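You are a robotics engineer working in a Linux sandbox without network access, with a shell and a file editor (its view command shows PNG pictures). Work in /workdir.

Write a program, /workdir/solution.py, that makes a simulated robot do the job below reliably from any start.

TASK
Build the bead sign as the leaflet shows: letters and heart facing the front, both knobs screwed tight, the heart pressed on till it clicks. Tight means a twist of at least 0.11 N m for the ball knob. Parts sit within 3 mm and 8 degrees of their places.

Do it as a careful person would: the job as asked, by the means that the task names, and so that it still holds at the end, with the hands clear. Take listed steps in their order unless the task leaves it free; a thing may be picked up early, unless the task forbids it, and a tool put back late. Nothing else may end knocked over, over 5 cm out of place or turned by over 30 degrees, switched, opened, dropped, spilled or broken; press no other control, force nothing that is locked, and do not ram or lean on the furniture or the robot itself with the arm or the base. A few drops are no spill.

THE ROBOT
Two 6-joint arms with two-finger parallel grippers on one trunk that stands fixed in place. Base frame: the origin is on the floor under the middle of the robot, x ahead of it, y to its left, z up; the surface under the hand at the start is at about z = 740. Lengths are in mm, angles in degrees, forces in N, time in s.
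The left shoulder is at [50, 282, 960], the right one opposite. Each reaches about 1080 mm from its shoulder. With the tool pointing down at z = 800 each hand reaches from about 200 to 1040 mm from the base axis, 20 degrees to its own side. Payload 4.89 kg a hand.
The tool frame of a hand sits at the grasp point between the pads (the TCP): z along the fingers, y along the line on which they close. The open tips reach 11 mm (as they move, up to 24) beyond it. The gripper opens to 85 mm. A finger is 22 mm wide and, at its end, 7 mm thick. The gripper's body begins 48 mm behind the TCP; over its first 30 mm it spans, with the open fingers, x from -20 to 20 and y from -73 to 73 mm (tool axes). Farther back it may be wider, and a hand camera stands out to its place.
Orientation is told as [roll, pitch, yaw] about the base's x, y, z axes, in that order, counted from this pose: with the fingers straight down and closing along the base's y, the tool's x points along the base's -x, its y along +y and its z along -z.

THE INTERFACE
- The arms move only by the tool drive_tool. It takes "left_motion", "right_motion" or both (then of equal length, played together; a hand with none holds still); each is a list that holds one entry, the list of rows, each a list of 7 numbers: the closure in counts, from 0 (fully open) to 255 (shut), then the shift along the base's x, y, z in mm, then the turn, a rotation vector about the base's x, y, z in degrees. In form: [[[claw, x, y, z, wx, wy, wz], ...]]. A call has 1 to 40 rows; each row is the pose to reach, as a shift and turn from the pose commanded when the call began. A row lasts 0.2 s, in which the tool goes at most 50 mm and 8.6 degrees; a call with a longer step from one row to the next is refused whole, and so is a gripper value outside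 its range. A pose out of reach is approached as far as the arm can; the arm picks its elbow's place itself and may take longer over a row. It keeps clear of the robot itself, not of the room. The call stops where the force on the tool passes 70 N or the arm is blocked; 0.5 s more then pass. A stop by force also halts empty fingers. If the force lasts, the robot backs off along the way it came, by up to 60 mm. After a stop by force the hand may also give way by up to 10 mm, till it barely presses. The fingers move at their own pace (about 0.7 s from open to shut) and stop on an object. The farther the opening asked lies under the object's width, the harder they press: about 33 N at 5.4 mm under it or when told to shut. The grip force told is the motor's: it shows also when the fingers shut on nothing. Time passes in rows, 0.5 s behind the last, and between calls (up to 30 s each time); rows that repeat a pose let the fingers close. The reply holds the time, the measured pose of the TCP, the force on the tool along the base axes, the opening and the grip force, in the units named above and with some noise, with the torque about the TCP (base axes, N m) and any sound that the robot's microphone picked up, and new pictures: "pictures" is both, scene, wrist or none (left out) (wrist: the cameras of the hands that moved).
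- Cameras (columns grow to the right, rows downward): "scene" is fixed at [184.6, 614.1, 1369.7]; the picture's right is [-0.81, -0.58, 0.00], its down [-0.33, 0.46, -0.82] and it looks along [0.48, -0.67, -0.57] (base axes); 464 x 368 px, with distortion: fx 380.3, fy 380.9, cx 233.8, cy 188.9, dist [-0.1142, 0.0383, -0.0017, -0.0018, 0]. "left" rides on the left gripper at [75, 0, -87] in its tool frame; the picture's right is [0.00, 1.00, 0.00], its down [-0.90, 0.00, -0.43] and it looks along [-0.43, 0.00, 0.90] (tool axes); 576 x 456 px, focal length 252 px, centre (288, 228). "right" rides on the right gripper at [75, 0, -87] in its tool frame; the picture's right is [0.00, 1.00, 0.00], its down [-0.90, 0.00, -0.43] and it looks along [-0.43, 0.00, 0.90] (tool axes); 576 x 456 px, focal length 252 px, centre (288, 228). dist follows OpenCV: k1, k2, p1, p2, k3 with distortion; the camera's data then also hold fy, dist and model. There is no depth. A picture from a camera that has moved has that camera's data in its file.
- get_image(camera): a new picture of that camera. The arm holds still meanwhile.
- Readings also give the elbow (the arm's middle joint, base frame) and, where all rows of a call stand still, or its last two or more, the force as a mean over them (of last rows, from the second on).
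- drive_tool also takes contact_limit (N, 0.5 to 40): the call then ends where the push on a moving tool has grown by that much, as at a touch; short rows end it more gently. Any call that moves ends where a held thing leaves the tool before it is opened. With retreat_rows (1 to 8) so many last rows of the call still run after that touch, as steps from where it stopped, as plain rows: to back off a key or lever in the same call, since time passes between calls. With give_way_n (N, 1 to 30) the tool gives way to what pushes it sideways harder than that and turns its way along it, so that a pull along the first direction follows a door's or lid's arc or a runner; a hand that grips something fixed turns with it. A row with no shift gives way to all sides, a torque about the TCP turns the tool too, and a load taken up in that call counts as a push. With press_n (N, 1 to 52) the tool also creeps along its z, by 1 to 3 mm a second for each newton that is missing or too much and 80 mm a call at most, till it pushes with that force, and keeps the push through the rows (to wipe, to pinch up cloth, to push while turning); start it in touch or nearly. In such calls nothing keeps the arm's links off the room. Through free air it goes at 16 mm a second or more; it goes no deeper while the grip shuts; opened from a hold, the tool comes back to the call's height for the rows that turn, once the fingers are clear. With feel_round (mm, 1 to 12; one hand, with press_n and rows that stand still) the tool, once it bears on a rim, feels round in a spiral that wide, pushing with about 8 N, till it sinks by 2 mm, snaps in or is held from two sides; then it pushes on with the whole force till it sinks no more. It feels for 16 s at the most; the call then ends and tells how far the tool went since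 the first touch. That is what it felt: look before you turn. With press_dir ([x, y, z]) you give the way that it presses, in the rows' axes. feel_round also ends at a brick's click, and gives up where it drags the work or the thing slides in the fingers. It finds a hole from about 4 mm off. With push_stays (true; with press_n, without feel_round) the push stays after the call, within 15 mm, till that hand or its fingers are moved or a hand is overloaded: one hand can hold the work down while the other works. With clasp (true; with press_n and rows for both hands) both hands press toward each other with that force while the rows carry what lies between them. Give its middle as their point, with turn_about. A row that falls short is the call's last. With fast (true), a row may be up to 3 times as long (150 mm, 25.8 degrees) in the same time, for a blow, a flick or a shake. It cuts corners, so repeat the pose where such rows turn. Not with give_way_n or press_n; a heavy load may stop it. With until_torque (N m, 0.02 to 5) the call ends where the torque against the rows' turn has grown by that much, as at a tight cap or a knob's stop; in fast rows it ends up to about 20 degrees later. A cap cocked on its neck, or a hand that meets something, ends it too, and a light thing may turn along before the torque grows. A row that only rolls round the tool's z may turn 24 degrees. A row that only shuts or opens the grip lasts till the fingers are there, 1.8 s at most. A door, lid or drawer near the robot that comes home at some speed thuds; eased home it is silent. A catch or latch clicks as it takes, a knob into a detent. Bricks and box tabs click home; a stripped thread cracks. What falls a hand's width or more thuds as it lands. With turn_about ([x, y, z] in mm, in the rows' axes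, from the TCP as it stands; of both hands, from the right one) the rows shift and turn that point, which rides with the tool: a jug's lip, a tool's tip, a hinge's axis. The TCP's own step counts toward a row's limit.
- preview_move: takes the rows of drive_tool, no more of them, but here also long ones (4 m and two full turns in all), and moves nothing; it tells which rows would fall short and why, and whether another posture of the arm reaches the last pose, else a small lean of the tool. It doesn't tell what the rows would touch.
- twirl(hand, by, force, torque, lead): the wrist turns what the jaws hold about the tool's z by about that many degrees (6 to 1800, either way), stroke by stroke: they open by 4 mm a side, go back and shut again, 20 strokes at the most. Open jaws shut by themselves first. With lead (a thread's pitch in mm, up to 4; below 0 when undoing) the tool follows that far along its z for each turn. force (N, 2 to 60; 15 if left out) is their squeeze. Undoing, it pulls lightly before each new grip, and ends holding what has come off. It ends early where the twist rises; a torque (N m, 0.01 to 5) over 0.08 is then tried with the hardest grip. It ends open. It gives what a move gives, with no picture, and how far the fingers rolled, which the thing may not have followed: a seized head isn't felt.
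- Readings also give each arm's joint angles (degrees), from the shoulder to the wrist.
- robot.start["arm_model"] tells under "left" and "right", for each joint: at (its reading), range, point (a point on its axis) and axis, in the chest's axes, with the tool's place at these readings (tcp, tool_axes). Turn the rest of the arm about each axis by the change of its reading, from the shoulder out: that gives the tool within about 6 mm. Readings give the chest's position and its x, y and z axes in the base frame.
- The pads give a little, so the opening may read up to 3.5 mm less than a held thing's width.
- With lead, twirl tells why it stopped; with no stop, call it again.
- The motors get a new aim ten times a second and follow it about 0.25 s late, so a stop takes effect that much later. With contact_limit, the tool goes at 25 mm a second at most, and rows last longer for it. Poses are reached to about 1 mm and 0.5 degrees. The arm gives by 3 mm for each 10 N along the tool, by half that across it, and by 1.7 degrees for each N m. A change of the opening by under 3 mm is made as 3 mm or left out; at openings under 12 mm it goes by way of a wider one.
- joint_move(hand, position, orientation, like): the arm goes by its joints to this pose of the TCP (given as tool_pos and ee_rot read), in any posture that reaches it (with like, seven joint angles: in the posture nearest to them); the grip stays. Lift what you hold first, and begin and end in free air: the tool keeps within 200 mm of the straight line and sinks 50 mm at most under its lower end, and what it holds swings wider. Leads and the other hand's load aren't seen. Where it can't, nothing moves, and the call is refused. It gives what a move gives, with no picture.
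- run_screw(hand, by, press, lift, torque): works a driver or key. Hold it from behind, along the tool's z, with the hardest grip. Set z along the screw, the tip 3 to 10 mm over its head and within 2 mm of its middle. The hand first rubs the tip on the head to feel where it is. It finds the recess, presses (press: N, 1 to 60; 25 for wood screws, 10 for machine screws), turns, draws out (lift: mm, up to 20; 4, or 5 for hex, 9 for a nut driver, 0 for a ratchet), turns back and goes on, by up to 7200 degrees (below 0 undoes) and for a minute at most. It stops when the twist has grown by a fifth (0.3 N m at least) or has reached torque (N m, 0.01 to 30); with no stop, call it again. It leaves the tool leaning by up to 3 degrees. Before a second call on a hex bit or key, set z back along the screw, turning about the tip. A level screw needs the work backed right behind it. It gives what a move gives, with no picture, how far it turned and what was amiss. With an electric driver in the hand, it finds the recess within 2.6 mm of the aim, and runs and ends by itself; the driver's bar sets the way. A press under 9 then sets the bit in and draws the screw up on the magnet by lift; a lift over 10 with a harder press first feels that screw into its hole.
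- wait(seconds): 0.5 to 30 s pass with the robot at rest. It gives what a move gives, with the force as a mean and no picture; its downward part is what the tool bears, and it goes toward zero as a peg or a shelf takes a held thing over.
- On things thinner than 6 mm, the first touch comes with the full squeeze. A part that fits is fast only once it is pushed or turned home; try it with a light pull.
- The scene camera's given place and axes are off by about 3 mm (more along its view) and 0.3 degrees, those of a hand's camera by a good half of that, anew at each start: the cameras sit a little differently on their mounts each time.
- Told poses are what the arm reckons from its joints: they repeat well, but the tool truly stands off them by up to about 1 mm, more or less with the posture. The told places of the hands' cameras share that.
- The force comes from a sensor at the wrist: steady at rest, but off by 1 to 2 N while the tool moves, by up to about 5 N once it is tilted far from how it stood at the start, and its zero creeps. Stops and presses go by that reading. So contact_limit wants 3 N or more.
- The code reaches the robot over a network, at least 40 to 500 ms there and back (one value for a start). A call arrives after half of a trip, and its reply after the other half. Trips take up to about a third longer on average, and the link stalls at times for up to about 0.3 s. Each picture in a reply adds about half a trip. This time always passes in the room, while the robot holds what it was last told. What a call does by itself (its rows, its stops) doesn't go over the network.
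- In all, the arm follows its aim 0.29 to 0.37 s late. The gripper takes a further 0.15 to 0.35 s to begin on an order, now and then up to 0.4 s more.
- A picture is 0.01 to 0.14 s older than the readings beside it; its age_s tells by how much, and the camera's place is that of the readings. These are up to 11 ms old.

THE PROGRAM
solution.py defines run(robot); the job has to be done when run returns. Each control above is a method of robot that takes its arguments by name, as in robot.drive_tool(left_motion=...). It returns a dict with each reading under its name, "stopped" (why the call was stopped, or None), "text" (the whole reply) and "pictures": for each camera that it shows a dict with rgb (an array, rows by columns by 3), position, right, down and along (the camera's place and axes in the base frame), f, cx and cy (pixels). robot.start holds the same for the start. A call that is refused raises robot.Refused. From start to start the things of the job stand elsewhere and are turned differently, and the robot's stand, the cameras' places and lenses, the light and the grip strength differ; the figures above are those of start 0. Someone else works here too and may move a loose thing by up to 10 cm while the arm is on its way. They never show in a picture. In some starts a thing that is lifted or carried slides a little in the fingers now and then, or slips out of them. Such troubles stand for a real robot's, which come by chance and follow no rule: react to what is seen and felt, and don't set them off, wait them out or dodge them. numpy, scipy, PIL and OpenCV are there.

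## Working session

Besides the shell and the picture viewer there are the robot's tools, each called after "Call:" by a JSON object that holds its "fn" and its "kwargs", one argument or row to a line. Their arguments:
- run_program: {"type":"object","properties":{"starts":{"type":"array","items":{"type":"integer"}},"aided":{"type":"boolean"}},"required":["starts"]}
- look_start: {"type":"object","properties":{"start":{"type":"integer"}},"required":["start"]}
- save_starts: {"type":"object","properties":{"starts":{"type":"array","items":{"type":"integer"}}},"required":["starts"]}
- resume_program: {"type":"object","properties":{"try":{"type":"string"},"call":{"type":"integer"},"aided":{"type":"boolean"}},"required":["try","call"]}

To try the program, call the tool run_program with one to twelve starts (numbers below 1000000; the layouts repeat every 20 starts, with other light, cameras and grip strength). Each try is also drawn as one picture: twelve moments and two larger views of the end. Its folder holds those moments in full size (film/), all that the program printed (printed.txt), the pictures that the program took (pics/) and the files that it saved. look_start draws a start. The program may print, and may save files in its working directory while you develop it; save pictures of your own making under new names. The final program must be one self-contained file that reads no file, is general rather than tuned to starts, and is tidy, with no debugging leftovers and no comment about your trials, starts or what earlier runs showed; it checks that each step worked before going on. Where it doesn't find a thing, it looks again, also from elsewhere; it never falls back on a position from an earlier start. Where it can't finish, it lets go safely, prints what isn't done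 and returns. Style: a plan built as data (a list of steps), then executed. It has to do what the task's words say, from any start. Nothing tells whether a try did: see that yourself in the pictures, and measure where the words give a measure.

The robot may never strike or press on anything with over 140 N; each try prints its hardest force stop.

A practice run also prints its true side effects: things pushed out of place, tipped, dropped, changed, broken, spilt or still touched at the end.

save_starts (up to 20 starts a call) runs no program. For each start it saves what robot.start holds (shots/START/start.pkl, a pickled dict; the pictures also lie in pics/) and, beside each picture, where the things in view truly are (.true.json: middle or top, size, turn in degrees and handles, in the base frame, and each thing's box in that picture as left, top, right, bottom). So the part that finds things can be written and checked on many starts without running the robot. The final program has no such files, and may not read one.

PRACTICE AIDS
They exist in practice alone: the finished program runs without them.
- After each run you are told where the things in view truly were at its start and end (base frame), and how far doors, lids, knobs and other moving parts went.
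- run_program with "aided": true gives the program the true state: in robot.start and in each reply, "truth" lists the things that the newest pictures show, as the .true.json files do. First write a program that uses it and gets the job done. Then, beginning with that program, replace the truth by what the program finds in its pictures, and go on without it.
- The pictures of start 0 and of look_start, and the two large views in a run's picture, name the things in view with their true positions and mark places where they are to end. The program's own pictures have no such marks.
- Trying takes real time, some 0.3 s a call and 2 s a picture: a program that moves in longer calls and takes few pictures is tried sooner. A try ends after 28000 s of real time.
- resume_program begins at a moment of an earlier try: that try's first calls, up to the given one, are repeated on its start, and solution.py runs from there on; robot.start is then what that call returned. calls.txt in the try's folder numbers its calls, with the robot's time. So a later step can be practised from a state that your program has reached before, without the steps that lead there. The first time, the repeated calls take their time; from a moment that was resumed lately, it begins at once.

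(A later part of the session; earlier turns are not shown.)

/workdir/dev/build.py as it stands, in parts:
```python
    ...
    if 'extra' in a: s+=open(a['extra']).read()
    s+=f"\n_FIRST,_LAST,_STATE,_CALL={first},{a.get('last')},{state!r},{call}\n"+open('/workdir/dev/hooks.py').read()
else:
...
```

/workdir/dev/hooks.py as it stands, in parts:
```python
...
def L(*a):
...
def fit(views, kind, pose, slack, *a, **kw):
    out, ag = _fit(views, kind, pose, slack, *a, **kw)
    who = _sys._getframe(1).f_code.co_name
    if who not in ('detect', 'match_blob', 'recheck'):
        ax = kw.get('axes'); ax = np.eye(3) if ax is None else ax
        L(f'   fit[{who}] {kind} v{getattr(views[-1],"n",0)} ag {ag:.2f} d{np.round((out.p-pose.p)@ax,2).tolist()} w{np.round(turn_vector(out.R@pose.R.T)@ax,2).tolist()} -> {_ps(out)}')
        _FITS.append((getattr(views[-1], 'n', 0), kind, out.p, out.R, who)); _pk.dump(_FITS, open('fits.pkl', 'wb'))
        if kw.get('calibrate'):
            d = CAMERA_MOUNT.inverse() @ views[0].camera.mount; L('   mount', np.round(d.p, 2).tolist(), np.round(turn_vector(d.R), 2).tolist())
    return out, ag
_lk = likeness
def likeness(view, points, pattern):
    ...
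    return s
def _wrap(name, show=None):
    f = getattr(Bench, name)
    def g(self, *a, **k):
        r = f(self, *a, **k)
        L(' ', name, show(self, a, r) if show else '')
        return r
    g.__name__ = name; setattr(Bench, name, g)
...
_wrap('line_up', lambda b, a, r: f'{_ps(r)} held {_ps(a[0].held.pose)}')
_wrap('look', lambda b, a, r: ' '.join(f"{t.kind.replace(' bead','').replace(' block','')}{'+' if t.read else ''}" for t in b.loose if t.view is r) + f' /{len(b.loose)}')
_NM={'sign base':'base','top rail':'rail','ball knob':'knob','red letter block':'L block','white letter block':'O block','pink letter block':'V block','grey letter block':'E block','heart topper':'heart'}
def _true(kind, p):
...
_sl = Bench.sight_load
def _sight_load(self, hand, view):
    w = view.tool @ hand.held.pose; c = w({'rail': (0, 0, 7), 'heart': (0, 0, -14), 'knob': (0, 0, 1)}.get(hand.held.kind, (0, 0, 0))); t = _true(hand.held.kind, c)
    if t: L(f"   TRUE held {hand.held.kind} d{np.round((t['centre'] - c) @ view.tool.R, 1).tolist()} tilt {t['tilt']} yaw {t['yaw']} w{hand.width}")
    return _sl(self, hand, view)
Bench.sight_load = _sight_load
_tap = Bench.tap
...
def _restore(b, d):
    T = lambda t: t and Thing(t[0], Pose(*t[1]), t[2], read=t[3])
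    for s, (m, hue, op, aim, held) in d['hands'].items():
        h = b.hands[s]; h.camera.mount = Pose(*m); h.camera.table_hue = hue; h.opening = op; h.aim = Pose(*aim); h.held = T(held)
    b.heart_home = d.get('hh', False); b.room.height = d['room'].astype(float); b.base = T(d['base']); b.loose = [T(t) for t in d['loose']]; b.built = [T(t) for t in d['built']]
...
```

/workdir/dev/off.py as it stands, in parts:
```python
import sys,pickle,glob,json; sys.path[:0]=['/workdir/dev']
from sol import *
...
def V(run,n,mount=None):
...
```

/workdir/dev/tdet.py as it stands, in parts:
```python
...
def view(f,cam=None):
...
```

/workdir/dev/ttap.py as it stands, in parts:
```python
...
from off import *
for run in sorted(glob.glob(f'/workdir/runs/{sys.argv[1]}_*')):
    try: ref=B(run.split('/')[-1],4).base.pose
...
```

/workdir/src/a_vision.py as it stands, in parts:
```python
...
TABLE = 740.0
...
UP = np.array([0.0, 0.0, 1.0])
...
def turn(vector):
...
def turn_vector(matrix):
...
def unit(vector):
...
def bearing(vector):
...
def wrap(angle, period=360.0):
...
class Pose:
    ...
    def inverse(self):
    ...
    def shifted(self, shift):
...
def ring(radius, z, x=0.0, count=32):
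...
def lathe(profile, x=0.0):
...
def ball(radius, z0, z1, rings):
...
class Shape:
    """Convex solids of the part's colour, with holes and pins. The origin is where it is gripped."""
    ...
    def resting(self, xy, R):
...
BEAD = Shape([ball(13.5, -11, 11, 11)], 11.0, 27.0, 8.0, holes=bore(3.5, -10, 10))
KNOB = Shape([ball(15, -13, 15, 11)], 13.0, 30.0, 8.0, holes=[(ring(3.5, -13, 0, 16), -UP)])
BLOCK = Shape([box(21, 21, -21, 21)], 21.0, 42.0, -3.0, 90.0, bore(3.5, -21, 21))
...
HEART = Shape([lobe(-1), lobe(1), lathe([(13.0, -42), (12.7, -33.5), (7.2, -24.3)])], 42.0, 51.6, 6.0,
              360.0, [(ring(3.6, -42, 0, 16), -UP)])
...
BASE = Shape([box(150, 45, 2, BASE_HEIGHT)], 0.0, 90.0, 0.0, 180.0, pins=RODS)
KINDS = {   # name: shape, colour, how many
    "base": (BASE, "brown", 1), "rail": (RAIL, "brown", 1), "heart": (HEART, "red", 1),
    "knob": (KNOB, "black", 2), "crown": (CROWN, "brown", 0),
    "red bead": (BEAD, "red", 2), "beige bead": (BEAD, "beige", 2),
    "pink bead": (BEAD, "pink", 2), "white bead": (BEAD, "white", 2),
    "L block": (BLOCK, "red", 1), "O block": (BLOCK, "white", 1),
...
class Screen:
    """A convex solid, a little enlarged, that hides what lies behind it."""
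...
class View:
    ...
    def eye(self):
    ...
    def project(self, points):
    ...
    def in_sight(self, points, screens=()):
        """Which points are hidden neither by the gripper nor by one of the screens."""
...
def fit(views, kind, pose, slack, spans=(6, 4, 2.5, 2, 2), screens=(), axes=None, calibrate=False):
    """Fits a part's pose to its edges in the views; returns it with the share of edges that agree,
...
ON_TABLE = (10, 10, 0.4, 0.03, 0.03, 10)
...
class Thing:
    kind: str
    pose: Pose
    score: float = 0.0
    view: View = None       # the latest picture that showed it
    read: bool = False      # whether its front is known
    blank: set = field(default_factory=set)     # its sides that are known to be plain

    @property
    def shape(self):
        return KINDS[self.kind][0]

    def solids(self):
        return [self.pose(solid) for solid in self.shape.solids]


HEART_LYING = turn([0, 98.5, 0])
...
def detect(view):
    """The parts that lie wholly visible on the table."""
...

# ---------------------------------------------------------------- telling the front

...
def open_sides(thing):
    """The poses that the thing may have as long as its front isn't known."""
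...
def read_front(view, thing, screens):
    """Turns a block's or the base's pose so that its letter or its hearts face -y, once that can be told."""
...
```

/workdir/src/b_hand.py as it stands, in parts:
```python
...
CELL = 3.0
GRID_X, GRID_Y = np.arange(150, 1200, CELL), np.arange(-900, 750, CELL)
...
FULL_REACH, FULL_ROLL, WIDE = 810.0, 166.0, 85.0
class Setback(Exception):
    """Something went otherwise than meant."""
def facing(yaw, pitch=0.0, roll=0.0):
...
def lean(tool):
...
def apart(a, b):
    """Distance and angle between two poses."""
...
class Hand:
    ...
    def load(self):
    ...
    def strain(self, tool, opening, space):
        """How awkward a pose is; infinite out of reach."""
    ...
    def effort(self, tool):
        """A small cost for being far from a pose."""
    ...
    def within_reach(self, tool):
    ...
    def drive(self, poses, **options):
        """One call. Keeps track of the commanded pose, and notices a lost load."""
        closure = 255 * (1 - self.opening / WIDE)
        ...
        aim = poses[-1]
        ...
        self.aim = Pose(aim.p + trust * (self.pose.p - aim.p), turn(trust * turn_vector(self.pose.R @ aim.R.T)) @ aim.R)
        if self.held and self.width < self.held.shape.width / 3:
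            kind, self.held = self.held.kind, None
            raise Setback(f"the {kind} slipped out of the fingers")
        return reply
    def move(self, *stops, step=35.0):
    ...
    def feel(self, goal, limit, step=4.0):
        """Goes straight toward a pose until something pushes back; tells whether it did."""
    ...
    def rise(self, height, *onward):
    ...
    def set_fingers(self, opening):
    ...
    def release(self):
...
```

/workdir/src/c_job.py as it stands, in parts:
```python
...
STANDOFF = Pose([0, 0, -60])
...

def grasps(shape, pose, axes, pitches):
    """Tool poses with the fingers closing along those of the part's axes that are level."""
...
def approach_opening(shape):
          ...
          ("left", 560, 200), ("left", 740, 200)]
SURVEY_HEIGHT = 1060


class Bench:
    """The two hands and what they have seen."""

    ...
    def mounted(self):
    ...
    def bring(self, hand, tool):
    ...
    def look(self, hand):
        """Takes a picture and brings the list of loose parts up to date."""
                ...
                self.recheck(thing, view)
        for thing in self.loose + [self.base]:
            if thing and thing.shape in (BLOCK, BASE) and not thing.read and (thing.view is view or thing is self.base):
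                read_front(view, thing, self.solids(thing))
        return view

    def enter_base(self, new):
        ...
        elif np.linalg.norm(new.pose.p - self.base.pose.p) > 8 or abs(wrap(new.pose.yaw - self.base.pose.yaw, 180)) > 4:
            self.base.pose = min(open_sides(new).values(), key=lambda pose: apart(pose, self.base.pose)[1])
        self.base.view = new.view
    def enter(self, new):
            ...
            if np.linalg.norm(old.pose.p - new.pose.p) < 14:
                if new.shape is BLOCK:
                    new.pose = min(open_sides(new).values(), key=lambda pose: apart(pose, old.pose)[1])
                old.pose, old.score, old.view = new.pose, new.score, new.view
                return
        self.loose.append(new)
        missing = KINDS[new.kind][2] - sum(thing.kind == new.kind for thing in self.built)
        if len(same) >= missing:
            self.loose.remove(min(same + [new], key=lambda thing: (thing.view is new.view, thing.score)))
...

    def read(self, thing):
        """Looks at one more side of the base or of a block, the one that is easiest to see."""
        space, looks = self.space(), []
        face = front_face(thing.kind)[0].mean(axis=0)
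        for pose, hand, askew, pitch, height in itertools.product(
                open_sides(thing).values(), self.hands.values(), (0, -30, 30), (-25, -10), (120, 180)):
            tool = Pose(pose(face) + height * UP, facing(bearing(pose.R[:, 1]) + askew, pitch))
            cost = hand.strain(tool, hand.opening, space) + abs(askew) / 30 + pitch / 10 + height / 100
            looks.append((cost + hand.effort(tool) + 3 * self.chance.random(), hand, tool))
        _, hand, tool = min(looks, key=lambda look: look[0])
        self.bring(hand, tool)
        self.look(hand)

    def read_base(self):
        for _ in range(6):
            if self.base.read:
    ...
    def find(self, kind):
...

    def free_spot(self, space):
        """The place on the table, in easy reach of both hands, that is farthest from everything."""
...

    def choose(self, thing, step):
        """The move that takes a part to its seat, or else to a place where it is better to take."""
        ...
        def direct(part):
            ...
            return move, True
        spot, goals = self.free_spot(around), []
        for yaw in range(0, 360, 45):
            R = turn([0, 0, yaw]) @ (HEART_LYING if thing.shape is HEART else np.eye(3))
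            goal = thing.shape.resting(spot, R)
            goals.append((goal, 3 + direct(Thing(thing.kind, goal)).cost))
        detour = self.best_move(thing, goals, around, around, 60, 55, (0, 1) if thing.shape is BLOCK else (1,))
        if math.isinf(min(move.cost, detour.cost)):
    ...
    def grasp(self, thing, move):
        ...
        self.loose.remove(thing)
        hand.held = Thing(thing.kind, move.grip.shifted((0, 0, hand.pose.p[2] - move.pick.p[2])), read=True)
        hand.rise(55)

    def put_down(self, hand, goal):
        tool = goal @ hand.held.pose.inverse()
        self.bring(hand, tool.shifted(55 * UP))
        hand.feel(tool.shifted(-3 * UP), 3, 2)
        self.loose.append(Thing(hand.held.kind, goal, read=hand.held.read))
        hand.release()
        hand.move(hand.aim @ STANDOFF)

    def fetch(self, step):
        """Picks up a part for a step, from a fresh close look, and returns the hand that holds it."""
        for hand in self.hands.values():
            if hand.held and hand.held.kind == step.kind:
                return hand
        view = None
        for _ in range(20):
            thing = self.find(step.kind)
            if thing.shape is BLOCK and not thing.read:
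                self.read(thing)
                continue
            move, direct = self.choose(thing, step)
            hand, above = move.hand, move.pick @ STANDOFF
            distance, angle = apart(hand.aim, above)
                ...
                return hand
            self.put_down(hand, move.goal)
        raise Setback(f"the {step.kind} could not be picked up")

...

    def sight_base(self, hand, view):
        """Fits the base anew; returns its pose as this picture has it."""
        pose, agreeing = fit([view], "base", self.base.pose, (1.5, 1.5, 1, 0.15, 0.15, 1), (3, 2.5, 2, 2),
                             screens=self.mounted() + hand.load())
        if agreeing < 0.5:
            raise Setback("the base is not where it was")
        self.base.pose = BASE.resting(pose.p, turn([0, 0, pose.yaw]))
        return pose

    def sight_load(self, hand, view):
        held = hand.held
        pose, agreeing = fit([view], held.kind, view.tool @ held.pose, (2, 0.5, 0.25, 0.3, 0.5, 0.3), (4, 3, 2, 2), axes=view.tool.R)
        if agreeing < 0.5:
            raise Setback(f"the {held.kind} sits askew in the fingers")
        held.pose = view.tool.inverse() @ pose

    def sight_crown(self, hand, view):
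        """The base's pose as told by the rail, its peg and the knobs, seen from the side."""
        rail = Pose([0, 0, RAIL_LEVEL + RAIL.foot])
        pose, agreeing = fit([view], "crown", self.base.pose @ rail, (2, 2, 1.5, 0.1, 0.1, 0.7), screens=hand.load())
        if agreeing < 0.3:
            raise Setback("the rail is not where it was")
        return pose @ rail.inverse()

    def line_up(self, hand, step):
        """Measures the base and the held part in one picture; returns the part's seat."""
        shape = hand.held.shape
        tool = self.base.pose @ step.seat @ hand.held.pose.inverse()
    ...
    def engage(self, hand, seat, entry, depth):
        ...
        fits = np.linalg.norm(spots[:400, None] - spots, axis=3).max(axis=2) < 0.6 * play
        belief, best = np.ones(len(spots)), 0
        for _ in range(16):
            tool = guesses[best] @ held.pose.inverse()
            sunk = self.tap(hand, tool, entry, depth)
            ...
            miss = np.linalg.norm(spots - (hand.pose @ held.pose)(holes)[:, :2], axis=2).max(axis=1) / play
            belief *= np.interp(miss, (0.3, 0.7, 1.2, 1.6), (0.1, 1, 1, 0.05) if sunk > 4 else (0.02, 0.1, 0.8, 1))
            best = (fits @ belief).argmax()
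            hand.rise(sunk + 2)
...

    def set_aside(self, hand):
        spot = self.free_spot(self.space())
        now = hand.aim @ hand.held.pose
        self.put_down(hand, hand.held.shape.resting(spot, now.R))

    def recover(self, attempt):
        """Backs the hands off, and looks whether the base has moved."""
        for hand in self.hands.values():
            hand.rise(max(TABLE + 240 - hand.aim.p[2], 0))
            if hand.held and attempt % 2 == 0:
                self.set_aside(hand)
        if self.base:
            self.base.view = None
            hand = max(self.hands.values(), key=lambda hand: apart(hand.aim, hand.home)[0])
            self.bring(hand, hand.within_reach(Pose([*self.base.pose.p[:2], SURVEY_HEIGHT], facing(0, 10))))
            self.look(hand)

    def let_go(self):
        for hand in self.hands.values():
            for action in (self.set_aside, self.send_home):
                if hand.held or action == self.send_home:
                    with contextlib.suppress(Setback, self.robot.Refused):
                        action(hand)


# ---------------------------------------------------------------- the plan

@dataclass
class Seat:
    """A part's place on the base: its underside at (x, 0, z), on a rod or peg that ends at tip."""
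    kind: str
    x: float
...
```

View /workdir/v/a.png

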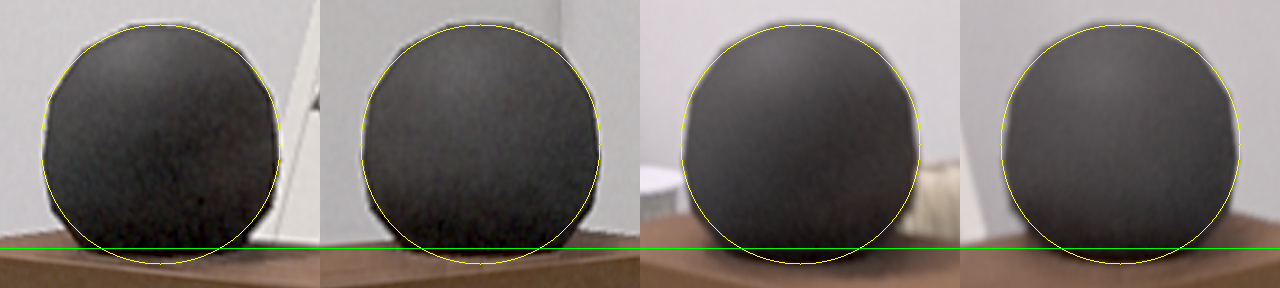

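```bash
cd /workdir && python3 - <<'E'
p='/workdir/src/a_vision.py'; s=open(p).read()
s=s.replace('''KNOB = Shape([ball(15, -13, 15, 11)], 13.0, 30.0, 8.0, holes=[(ring(3.5, -13, 0, 16), -UP)])''','''KNOB = Shape([lathe([(10.5, -13), (14, -8), (15, -1.5), (14, 5.5), (11.3, 10.3), (6.3, 14), (1.5, 15)])],
             13.0, 30.0, 8.0, holes=[(ring(3.5, -13, 0, 16), -UP)])''')
s=s.replace('''    read: bool = False      # whether its front is known
    blank: set = field(default_factory=set)     # its sides that are known to be plain
''','''    read: bool = False      # whether it is known which way round it lies
    ways: list = None       # till then, the turns of its pose that are not yet ruled out
''')
a=s.index('# ---------------------------------------------------------------- telling the front')
s=s[:a]+'''# ---------------------------------------------------------------- telling which way round a part lies

STROKES = {
    "L": [[(-6, 11), (-6, -11), (8, -11)]],
    "O": [[(10.5 * math.cos(a), 11.5 * math.sin(a)) for a in np.linspace(0, 2 * np.pi, 24)]],
    "V": [[(-9, 11), (0, -11), (9, 11)]],
    "E": [[(8, 11), (-7, 11), (-7, -11), (8, -11)], [(-7, 0), (7, 0)]],
}
FRONT = np.array([0.0, -1.0, 0.0])
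WAYS = {    # turns that leave the outline (nearly) as it is
    BASE: [np.eye(3), turn([0, 0, 180])],
    BLOCK: list(Rotation.create_group("O").as_matrix()),
    BEAD: [np.eye(3)] + [turn([0, 0, yaw]) @ turn([0, tilt, 0])
                         for tilt in (42, 54, 66, 78, 90) for yaw in range(0, 360, 12)],
}


@dataclass
class Mark:
    """A letter, a row of hearts or a hole: points on its face, and the pattern at them."""
    name: str
    points: np.ndarray
    normal: np.ndarray
    pattern: np.ndarray
    reach: float    # how far off its absence can be trusted, seen squarely


@functools.cache
def marks(kind):
    def mark(name, points, normal, pattern, reach, keep=True):
        keep = np.broadcast_to(keep, pattern.shape)
        return Mark(name, points[keep], normal, cv2.GaussianBlur(pattern.astype(np.float32), (0, 0), 1.3)[keep], reach)

    shape = KINDS[kind][0]
    if shape is BASE:
        x, z = np.meshgrid(np.arange(-125.0, 126), np.arange(10.0, 31))
        hearts = (np.abs(x) < 110) & (np.hypot(wrap(x, 33), z - 20) < 8)
        return [mark("front", np.dstack([x, 0 * x - 45, z]), FRONT, hearts, 1300)]
    u, v = np.meshgrid(np.arange(-17.0, 18), np.arange(-17.0, 18))
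    radius = np.hypot(u, v)
    found = [mark("hole", np.dstack([u, v, 0 * u]) + rim.mean(axis=0), normal, radius < 3.5, 450,
                  radius < (7.5 if shape is BEAD else 15)) for rim, normal in shape.holes]
    if shape is BLOCK:
        letter = np.zeros(u.shape, np.uint8)
        for stroke in STROKES[kind[0]]:
            cv2.polylines(letter, [np.round(np.array(stroke) + 17).astype(np.int32)], False, 1, 4)
        found.append(mark("front", np.dstack([u, 0 * u - 21, v]), FRONT, letter, 1300))
    return found


def likeness(view, pose, mark, screens):
    """How well a mark shows where the pose puts it, and whether it would have to show there."""
    ray = view.eye.p - pose(mark.points.mean(axis=0))
    squareness = pose.R @ mark.normal @ unit(ray)
    if squareness < 0.25:
        return 0.0, False
    points = pose(mark.points)
    seen = view.in_sight(points, screens)
    if seen.mean() < (0.5 if len(points) > 2000 else 0.95):
        return 0.0, False
    colours = view.colours(view.project(points[seen])[None])[0]
    colours = colours - colours.mean(axis=0)
    response = unit(mark.pattern[seen] - mark.pattern[seen].mean()) @ colours
    score = np.linalg.norm(response) / math.sqrt((colours ** 2).sum() + 50 * len(colours))
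    if mark.name == "hole" and response.sum() > 0:
        score = 0.0
    return float(score), np.linalg.norm(ray) < squareness * mark.reach


def face_shown(kind, R, side):
    """What a block or the base, turned by R, shows on one side."""
    if R @ FRONT @ side > 0.9:
        return "O" if kind[0] == "O" else tuple(np.round(R[:, 2] + 0.1))
    return "hole" if abs(R[:, 2] @ side) > 0.9 else "plain"


def telling_sides(thing):
    """The level directions from which a look would rule out some of the ways that a part may lie."""
    if thing.shape is BEAD:
        return [turn([0, 0, yaw]) @ FRONT for yaw in range(0, 360, 45)]
    return [thing.pose.R @ side for side in np.vstack([np.eye(3), -np.eye(3)])
            if abs(thing.pose.R[2] @ side) < 0.5
            and len({face_shown(thing.kind, way, side) for way in thing.ways or WAYS[thing.shape]}) > 1]


def read_sides(view, thing, screens):
    """Rules out ways that a block or the base may lie, and turns its pose to the most upright of the rest."""
    ways = thing.ways or WAYS[thing.shape]
    scores = {mark.name: np.zeros(len(ways)) for mark in marks(thing.kind)}
    possible = np.ones(len(ways), bool)
    for (i, way), mark in itertools.product(enumerate(ways), marks(thing.kind)):
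        score, must_show = likeness(view, thing.pose @ Pose([0, 0, 0], way), mark, screens)
        scores[mark.name][i] = max(scores[mark.name][i], score)
        possible[i] &= score > 0.22 or not must_show
    for score in scores.values():
        if score.max() > 0.5:
            possible &= score > score.max() - (0.2 if thing.kind[0] == "O" else 0.08)
    ways = list(itertools.compress(ways, possible))
    if not ways:
        thing.ways, thing.read = None, False
        return
    best = max(ways, key=lambda way: thing.pose.R[2] @ way[:, 2])
    thing.pose = Pose(thing.pose.p, thing.pose.R @ best)
    thing.ways = [best.T @ way for way in ways]
    thing.read = all(way[1, 1] > 0.9 and (abs(way[2, 2]) if thing.kind[0] == "O" else way[2, 2]) > 0.9
                     for way in thing.ways)


def read_bead(view, thing, screens):
    """Finds a bead's bore, if one of its ends shows."""
    def score(R):
        return max(likeness(view, Pose(thing.pose.p, R), mark, screens)[0] for mark in marks(thing.kind))

    R = np.eye(3)
    if score(R) < 0.6:
        R = max(WAYS[BEAD], key=lambda way: score(way) + 0.15 * way[2, 2] ** 8)
    if score(R) > 0.6 or R[2, 2] > 0.99 and score(R) > 0.45:
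        thing.pose, thing.read = Pose(thing.pose.p, R), True
    if thing.pose.tilt > 10:
        thing.pose, _ = fit([view], thing.kind, BEAD.resting(thing.pose.p, thing.pose.R), (*ON_TABLE[:5], 0.03))
'''
open(p,'w').write(s)

p='/workdir/src/c_job.py'; s=open(p).read()
s=s.replace('''        for thing in self.loose + [self.base]:
            if thing and thing.shape in (BLOCK, BASE) and not thing.read and (thing.view is view or thing is self.base):
                read_front(view, thing, self.solids(thing))
        return view
''','''        for thing in self.loose:
            near = np.linalg.norm(thing.pose.p - view.eye.p) < 240
            if thing.view is view and (thing.shape is BLOCK and (near or not thing.read) or thing.shape is BEAD and near):
                screens = [Screen(solid) for solid in self.solids(thing) + hand.load()]
                (read_sides if thing.shape is BLOCK else read_bead)(view, thing, screens)
        if self.base and not self.base.read:
            read_sides(view, self.base, [Screen(solid) for solid in self.solids(self.base)])
        return view
''')
s=s.replace("self.base.pose = min(open_sides(new).values(), key=lambda pose: apart(pose, self.base.pose)[1])","self.base.pose = turned_like(new, self.base.pose)")
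s=s.replace('''                if new.shape is BLOCK:
                    new.pose = min(open_sides(new).values(), key=lambda pose: apart(pose, old.pose)[1])
''','''                if new.shape is BLOCK:
                    new.pose = turned_like(new, old.pose)
                    if apart(new.pose, old.pose)[1] > 12:
                        old.read, old.ways = False, None
                elif new.shape is BEAD:
                    new.pose.R = old.pose.R
''')
s=s.replace('''def grasps(shape''','''def turned_like(thing, pose):
    """Of the poses with the same outline as a block's or the base's, the one nearest to another."""
    return min((thing.pose @ Pose([0, 0, 0], way) for way in WAYS[thing.shape]), key=lambda own: apart(own, pose)[1])


def grasps(shape''')
a=s.index('    def read(self, thing):'); b=s.index('    def read_base')
s=s[:a]+'''    def read(self, thing):
        """Looks at one more side of a part, one that is easy to see."""
        space, looks = self.space(), []
        for side, hand, askew, pitch, height in itertools.product(
                telling_sides(thing), self.hands.values(), (0, -30, 30), (-25, -10), (120, 180)):
            face = np.array([*thing.pose.p[:2], TABLE + 20]) + side * (45 if thing.shape is BASE else 21)
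            tool = Pose(face + height * UP, facing(bearing(-side) + askew, pitch))
            cost = hand.strain(tool, WIDE, space) + abs(askew) / 30 + pitch / 10 + height / 100
            looks.append((cost + hand.effort(tool) + 3 * self.chance.random(), hand, tool))
        _, hand, tool = min(looks, key=lambda look: look[0])
        hand.set_fingers(WIDE)
        self.bring(hand, tool)
        self.look(hand)

'''+s[b:]
a=s.index('    def free_spot'); b=s.index('    def choose')
s=s[:a]+'''    def free_spot(self, space, shape):
        """The place well inside the table, in easy reach of both hands, that is farthest from everything."""
        x, y = np.meshgrid(GRID_X, GRID_Y, indexing="ij")
        size = np.linalg.norm(shape.points[:, :2], axis=1).max()
        inland = CELL * cv2.distanceTransform((self.room.height == 0).astype(np.uint8), cv2.DIST_L2, 5)
        worth = (np.minimum(space.distance[0] - size, 65) + np.minimum(space.distance[4], 150) / 3
                 + 3 * np.minimum(inland - size, 55) - np.hypot(x - 560, y) / 8 + 6 * self.chance.random(x.shape))
        spot = np.unravel_index(worth.argmax(), worth.shape)
        return x[spot], y[spot]

'''+s[b:]
s=s.replace('''        spot, goals = self.free_spot(around), []
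        for yaw in range(0, 360, 45):
            R = turn([0, 0, yaw]) @ (HEART_LYING if thing.shape is HEART else np.eye(3))
            goal = thing.shape.resting(spot, R)
            goals.append((goal, 3 + direct(Thing(thing.kind, goal)).cost))
''','''        spot, goals = self.free_spot(around, thing.shape), []
        for yaw in range(0, 360, 45):
            R = turn([0, 0, yaw]) @ (HEART_LYING if thing.shape is HEART else np.eye(3))
            goal = thing.shape.resting(spot, R).shifted(6 * UP)
            if thing.shape is BLOCK and thing.pose.tilt > 135:
                goals += [(goal @ Pose([0, 0, 0], turn(half_way)), 0) for half_way in ([0, 90, 0], [-90, 0, 0])]
            else:
                goals.append((goal, 3 + min(direct(Thing(thing.kind, goal)).cost, 30)))
''')
s=s.replace('''        hand.held = Thing(thing.kind, move.grip.shifted((0, 0, hand.pose.p[2] - move.pick.p[2])), read=True)
''','''        hand.held = Thing(thing.kind, move.grip.shifted((0, 0, hand.pose.p[2] - move.pick.p[2])))
''')
a=s.index('    def put_down'); b=s.index('    def fetch')
s=s[:a]+'''    def put_down(self, hand, goal):
        """Lets go only once the table is felt."""
        tool = goal @ hand.held.pose.inverse()
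        self.bring(hand, tool.shifted(50 * UP))
        hand.move(tool.shifted(16 * UP))
        if not hand.feel(tool.shifted(-16 * UP), 3, 2):
            raise Setback(f"no table was felt under the {hand.held.kind}")
        thing = Thing(hand.held.kind, hand.held.shape.resting(goal.p, goal.R))
        self.loose.append(thing)
        hand.release()
        hand.move(hand.aim @ STANDOFF)
        return thing

'''+s[b:]
s=s.replace('''        view = None
        for _ in range(20):
            thing = self.find(step.kind)
            if thing.shape is BLOCK and not thing.read:
                self.read(thing)
                continue
''','''        view = None
        for _ in range(30):
            thing = self.find(step.kind)
            unclear = thing.shape is BLOCK or thing.shape is BEAD and view and thing.view is view
            if unclear and not thing.read and telling_sides(thing):
                self.read(thing)
                continue
''')
s=s.replace('''            self.put_down(hand, move.goal)
''','''            moved = self.put_down(hand, move.goal)
            if thing.shape is BLOCK and thing.read and max(thing.pose.tilt, move.goal.tilt) < 10:
                moved.read, moved.ways = True, thing.ways
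''')
a=s.index('    def sight_base'); b=s.index('    def sight_crown')
s=s[:a]+'''    def sight_base(self, hand, view):
        """Fits the base anew; returns its pose as this picture has it. Few edges tell its place lengthwise."""
        pose, agreeing = fit([view], "base", self.base.pose, (0.15, 1.5, 0.2, 0.05, 0.05, 1), (3, 2.5, 2, 2),
                             screens=self.mounted() + hand.load(), axes=self.base.pose.R)
        if agreeing < 0.4:
            raise Setback("the base is not where it was")
        self.base.pose = BASE.resting(pose.p, turn([0, 0, pose.yaw]))
        return pose

    def sight_load(self, hand, view):
        """Measures how the held part sits; it may have slid or tipped in the fingers."""
        held, axes = hand.held, view.tool.R
        start = view.tool @ held.pose
        pose, agreeing = fit([view], held.kind, start, (2, 0.5, 0.25, 0.3, 0.5, 0.3), (4, 3, 2, 2), axes=axes)
        tip = 0.01 if held.shape is KNOB else 6
        slack, bar = (4, 2, 4, tip, tip, tip if held.shape.period else 0.01), agreeing + 0.1
        tilts = [(0, 0, 0)] + [(x, y, 0) for x in (-7, 7) for y in (-7, 7) if held.shape is not KNOB]
        for drop, tilt in itertools.product((0, 5, 10), tilts) if bar < 1 else ():
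            guess = Pose(start.p - drop * UP, turn(axes @ tilt) @ start.R)
            slid, score = fit([view], held.kind, guess, slack, (7, 5, 3, 2, 2), axes=axes)
            if score > max(bar, 0.7) and (abs((slid.p - start.p) @ axes[:, 2]) > 2.5 or apart(slid, start)[1] > 3.5):
                pose, agreeing, bar = slid, score, score
        if agreeing < 0.45 or held.shape is KNOB and apart(pose, start)[0] > 3:
            raise Setback(f"the {held.kind} sits askew in the fingers")
        held.pose = view.tool.inverse() @ pose

'''+s[b:]
s=s.replace('''        belief, best = np.ones(len(spots)), 0
        for _ in range(16):
''','''        taps, best = [], 0
        for _ in range(14):
''').replace('''            belief *= np.interp(miss, (0.3, 0.7, 1.2, 1.6), (0.1, 1, 1, 0.05) if sunk > 4 else (0.02, 0.1, 0.8, 1))
''','''            taps.append((sunk, miss))
            rim = min(2, *(sunk for sunk, _ in taps))
            belief = np.prod([np.interp(miss, *(NEARLY_IN if sunk > rim + 1.2 else ON_THE_RIM)) for sunk, miss in taps], 0)
''')
s=s.replace('''SURVEY_HEIGHT = 1060
''','''SURVEY_HEIGHT = 1060

# How likely a tap ends so, by how far hole and tip are apart.
NEARLY_IN, ON_THE_RIM = ((0.3, 0.7, 1.3, 2.2), (0.1, 1, 1, 0.03)), ((0.3, 0.7, 1.2, 1.6), (0.02, 0.1, 0.8, 1))
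''')
a=s.index('    def set_aside'); b=s.index('    def let_go')
s=s[:a]+'''    def set_aside(self, hand):
        """Puts a held part back on the table, the way up that it lay."""
        shape, now = hand.held.shape, hand.aim @ hand.held.pose
        space = self.space()
        spot = self.free_spot(space, shape)
        lying = [HEART_LYING, HEART_LYING @ turn([0, 0, 180])] if shape is HEART else [
            min(WAYS[BLOCK], key=lambda way: -way[2] @ now.R[2])]
        goals = [shape.resting(spot, turn([0, 0, yaw]) @ R).shifted(6 * UP) for yaw in range(0, 360, 20) for R in lying]
        grip = hand.held.pose.inverse()
        self.put_down(hand, min(goals, key=lambda goal: hand.strain(goal @ grip, approach_opening(shape), space)
                                + hand.effort(goal @ grip) + lean(goal @ grip) / 30))

    def recover(self, attempt):
        """Backs the hands off, and looks where a lost part has gone and whether the base has moved."""
        for hand in self.hands.values():
            hand.rise(max(TABLE + 240 - hand.aim.p[2], 0))
        for hand in self.hands.values():
            if hand.held and attempt % 2 == 0:
                self.set_aside(hand)
        hand = max(self.hands.values(), key=lambda hand: apart(hand.aim, hand.home)[0])
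        if not hand.held:
            hand.set_fingers(WIDE)
            self.look(hand)
        if self.base:
            self.bring(hand, hand.within_reach(Pose([*self.base.pose.p[:2], SURVEY_HEIGHT], facing(0, 10))))
            pose, agreeing = fit([self.look(hand)], "base", self.base.pose, ON_TABLE, (8, 5, 3, 2, 2),
                                 screens=self.mounted() + hand.load())
            if agreeing > 0.6 and apart(pose, self.base.pose)[0] > 2.5:
                self.base.pose = pose

'''+s[b:]
open(p,'w').write(s)

p='/workdir/src/b_hand.py'; s=open(p).read()
s=s.replace('''        if self.held and self.width < self.held.shape.width / 3:
            kind, self.held = self.held.kind, None
''','''        if self.held and (self.width < self.held.shape.width / 3 or "left the tool" in (reply["stopped"] or "")):
            kind, self.held = self.held.kind, None
''')
open(p,'w').write(s)

p='/workdir/dev/hooks.py'; s=open(p).read()
a=s.index('_lk = likeness'); b=s.index('def _wrap(')
s=s[:a]+s[b:]
s=s.replace("""{'+' if t.read else ''}""","""{'+' if t.read else len(t.ways) if t.ways else ''}{'(t%.0f)' % t.pose.tilt if t.pose.tilt > 10 and t.shape is not HEART else ''}""")
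s=s.replace("    if who not in ('detect', 'match_blob', 'recheck'):","    if who not in ('detect', 'match_blob', 'recheck', 'read_bead') and not (who == 'sight_load' and slack[0] > 3):")
s=s.replace("""    return _sl(self, hand, view)
""","""    old = hand.held.pose; _sl(self, hand, view); d = apart(old, hand.held.pose)
    if d[0] > 3 or d[1] > 3: L(f'   SLID {hand.held.kind} {hand.held.pose.p - old.p} {turn_vector(hand.held.pose.R @ old.R.T)}'); print('slid', hand.held.kind, np.array(d))
""")
s=s.replace("T = lambda t: t and Thing(t[0], Pose(*t[1]), t[2], read=t[3])","T = lambda t: t and Thing(t[0], Pose(*t[1]), t[2], read=t[3], ways=[np.eye(3)] if t[3] else None)")
open(p,'w').write(s)
E
python3 dev/build.py; cat > dev/tread.py <<'E'
import sys,re,time; sys.path.insert(0,'/workdir/dev')
from off import *
NM={'sign base':'base','top rail':'rail','ball knob':'knob','red letter block':'L block','white letter block':'O block','pink letter block':'V block','grey letter block':'E block','heart topper':'heart'}
S={}; t0=time.time(); bad=[]
for run in sorted(glob.glob(f'/workdir/runs/{sys.argv[1]}_*')):
    r=run.split('/')[-1]
    for f in sorted(glob.glob(run+'/v*.pkl'))[:int(sys.argv[2])]:
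        n=int(f[-7:-4]); v=V(r,n); D=detect(v)
        for t in D:
            c=[x for x in v.truth if NM.get(x['name'],x['name'].replace(' sign',''))==t.kind and np.linalg.norm(x['centre'][:2]-t.pose.p[:2])<15]
            if not c:
                if t.kind!='heart': bad.append(f'{r[-1]}/{n} false {t.kind} {t.score:.2f}')
                continue
            c=c[0]; scr=[Screen(s) for o in D if o is not t for s in o.solids()]
            if t.shape is BEAD and np.linalg.norm(t.pose.p-v.eye.p)<240:
                sc=likeness(v,t.pose,marks(t.kind)[1],scr)[0]; S.setdefault(t.kind,[]).append(sc); read_bead(v,t,scr)
                if not t.read or abs(t.pose.tilt-c['tilt'])>10: bad.append(f"{r[-1]}/{n} {t.kind} read {t.read} tilt {t.pose.tilt:.0f} sc {sc:.2f}")
            if t.shape is BLOCK:
                if c['tilt']==0:
                    true=Pose(t.pose.p,turn([0,0,t.pose.yaw+90*round((c['yaw']-t.pose.yaw)/90)]))
                    for m in marks(t.kind):
                        sc,must=likeness(v,true,m,scr)
                        if must: S.setdefault(t.kind+m.name,[]).append(sc)
                read_sides(v,t,scr); S.setdefault('ways',[]).append(len(t.ways or [0]*30))
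                if c['tilt']==0 and not any(apart(true,t.pose@Pose([0,0,0],w))[1]<20 for w in t.ways or []): bad.append(f"{r[-1]}/{n} {t.kind} lost {len(t.ways or [])}")
                if c['tilt']>0: print(r[-1],n,len(t.ways or []),t.read,round(t.pose.tilt),end='; ')
print(); print(len(bad),bad[:25])
for k,x in S.items(): print(k,len(x),np.percentile(x,[0,5,50,95]))
print(time.time()-t0)
E
python3 dev/tread.py 019 50
```

```text
ok 1617
3 43 6 False 90; 3 44 6 False 90; 3 45 4 False 90; 3 46 1 True 90; 3 47 4 False 90; 3 48 6 False 90; 3 49 6 False 90; 3 50 1 True 90; 
5 ['1/37 false base 0.71', '1/42 false base 0.72', '2/42 false base 0.71', '4/36 false base 0.71', '5/41 false base 0.70']
ways 301 [1. 1. 6. 8.]
O blockhole 37 [0.85 0.88 0.94 0.96]
V blockhole 37 [0.85 0.86 0.92 0.94]
E blockhole 61 [0.79 0.85 0.92 0.95]
L blockhole 22 [0.76 0.79 0.89 0.94]
O blockfront 23 [0.68 0.69 0.75 0.78]
red bead 25 [0.88 0.89 0.92 0.95]
pink bead 31 [0.87 0.89 0.93 0.96]
beige bead 18 [0.87 0.87 0.92 0.95]
white bead 28 [0.87 0.88 0.92 0.96]
L blockfront 10 [0.81 0.81 0.88 0.89]
E blockfront 15 [0.64 0.68 0.82 0.87]
V blockfront 10 [0.63 0.65 0.74 0.76]
80.11965560913086
```

```bash
cd /workdir; wc -l src/*.py dev/*.py; ls runs | tail -20
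```

```text
   643 src/a_vision.py
   264 src/b_hand.py
   603 src/c_job.py
    15 dev/build.py
    16 dev/cmp.py
    28 dev/col.py
    75 dev/fit0.py
    61 dev/fit1.py
    29 dev/heartfit.py
   105 dev/hooks.py
    31 dev/lib0.py
    17 dev/mont.py
    33 dev/off.py
     9 dev/sheet.py
  1510 dev/sol.py
  1384 dev/sol_old.py
    27 dev/tbase.py
    40 dev/tdet.py
    18 dev/tload.py
    29 dev/tread.py
    17 dev/ttap.py
    11 dev/x1.py
    24 dev/x2.py
    34 dev/x3.py
    12 dev/x4.py
  5035 total
005_start8
006_start0
007_start3
008_start0
009_start0
010_start0
011_start0
012_start0
013_start0
014_start0
015_start0
016_start0
017_start0
018_start0
019_start1
019_start2
019_start3
019_start4
019_start5
019_start6
```

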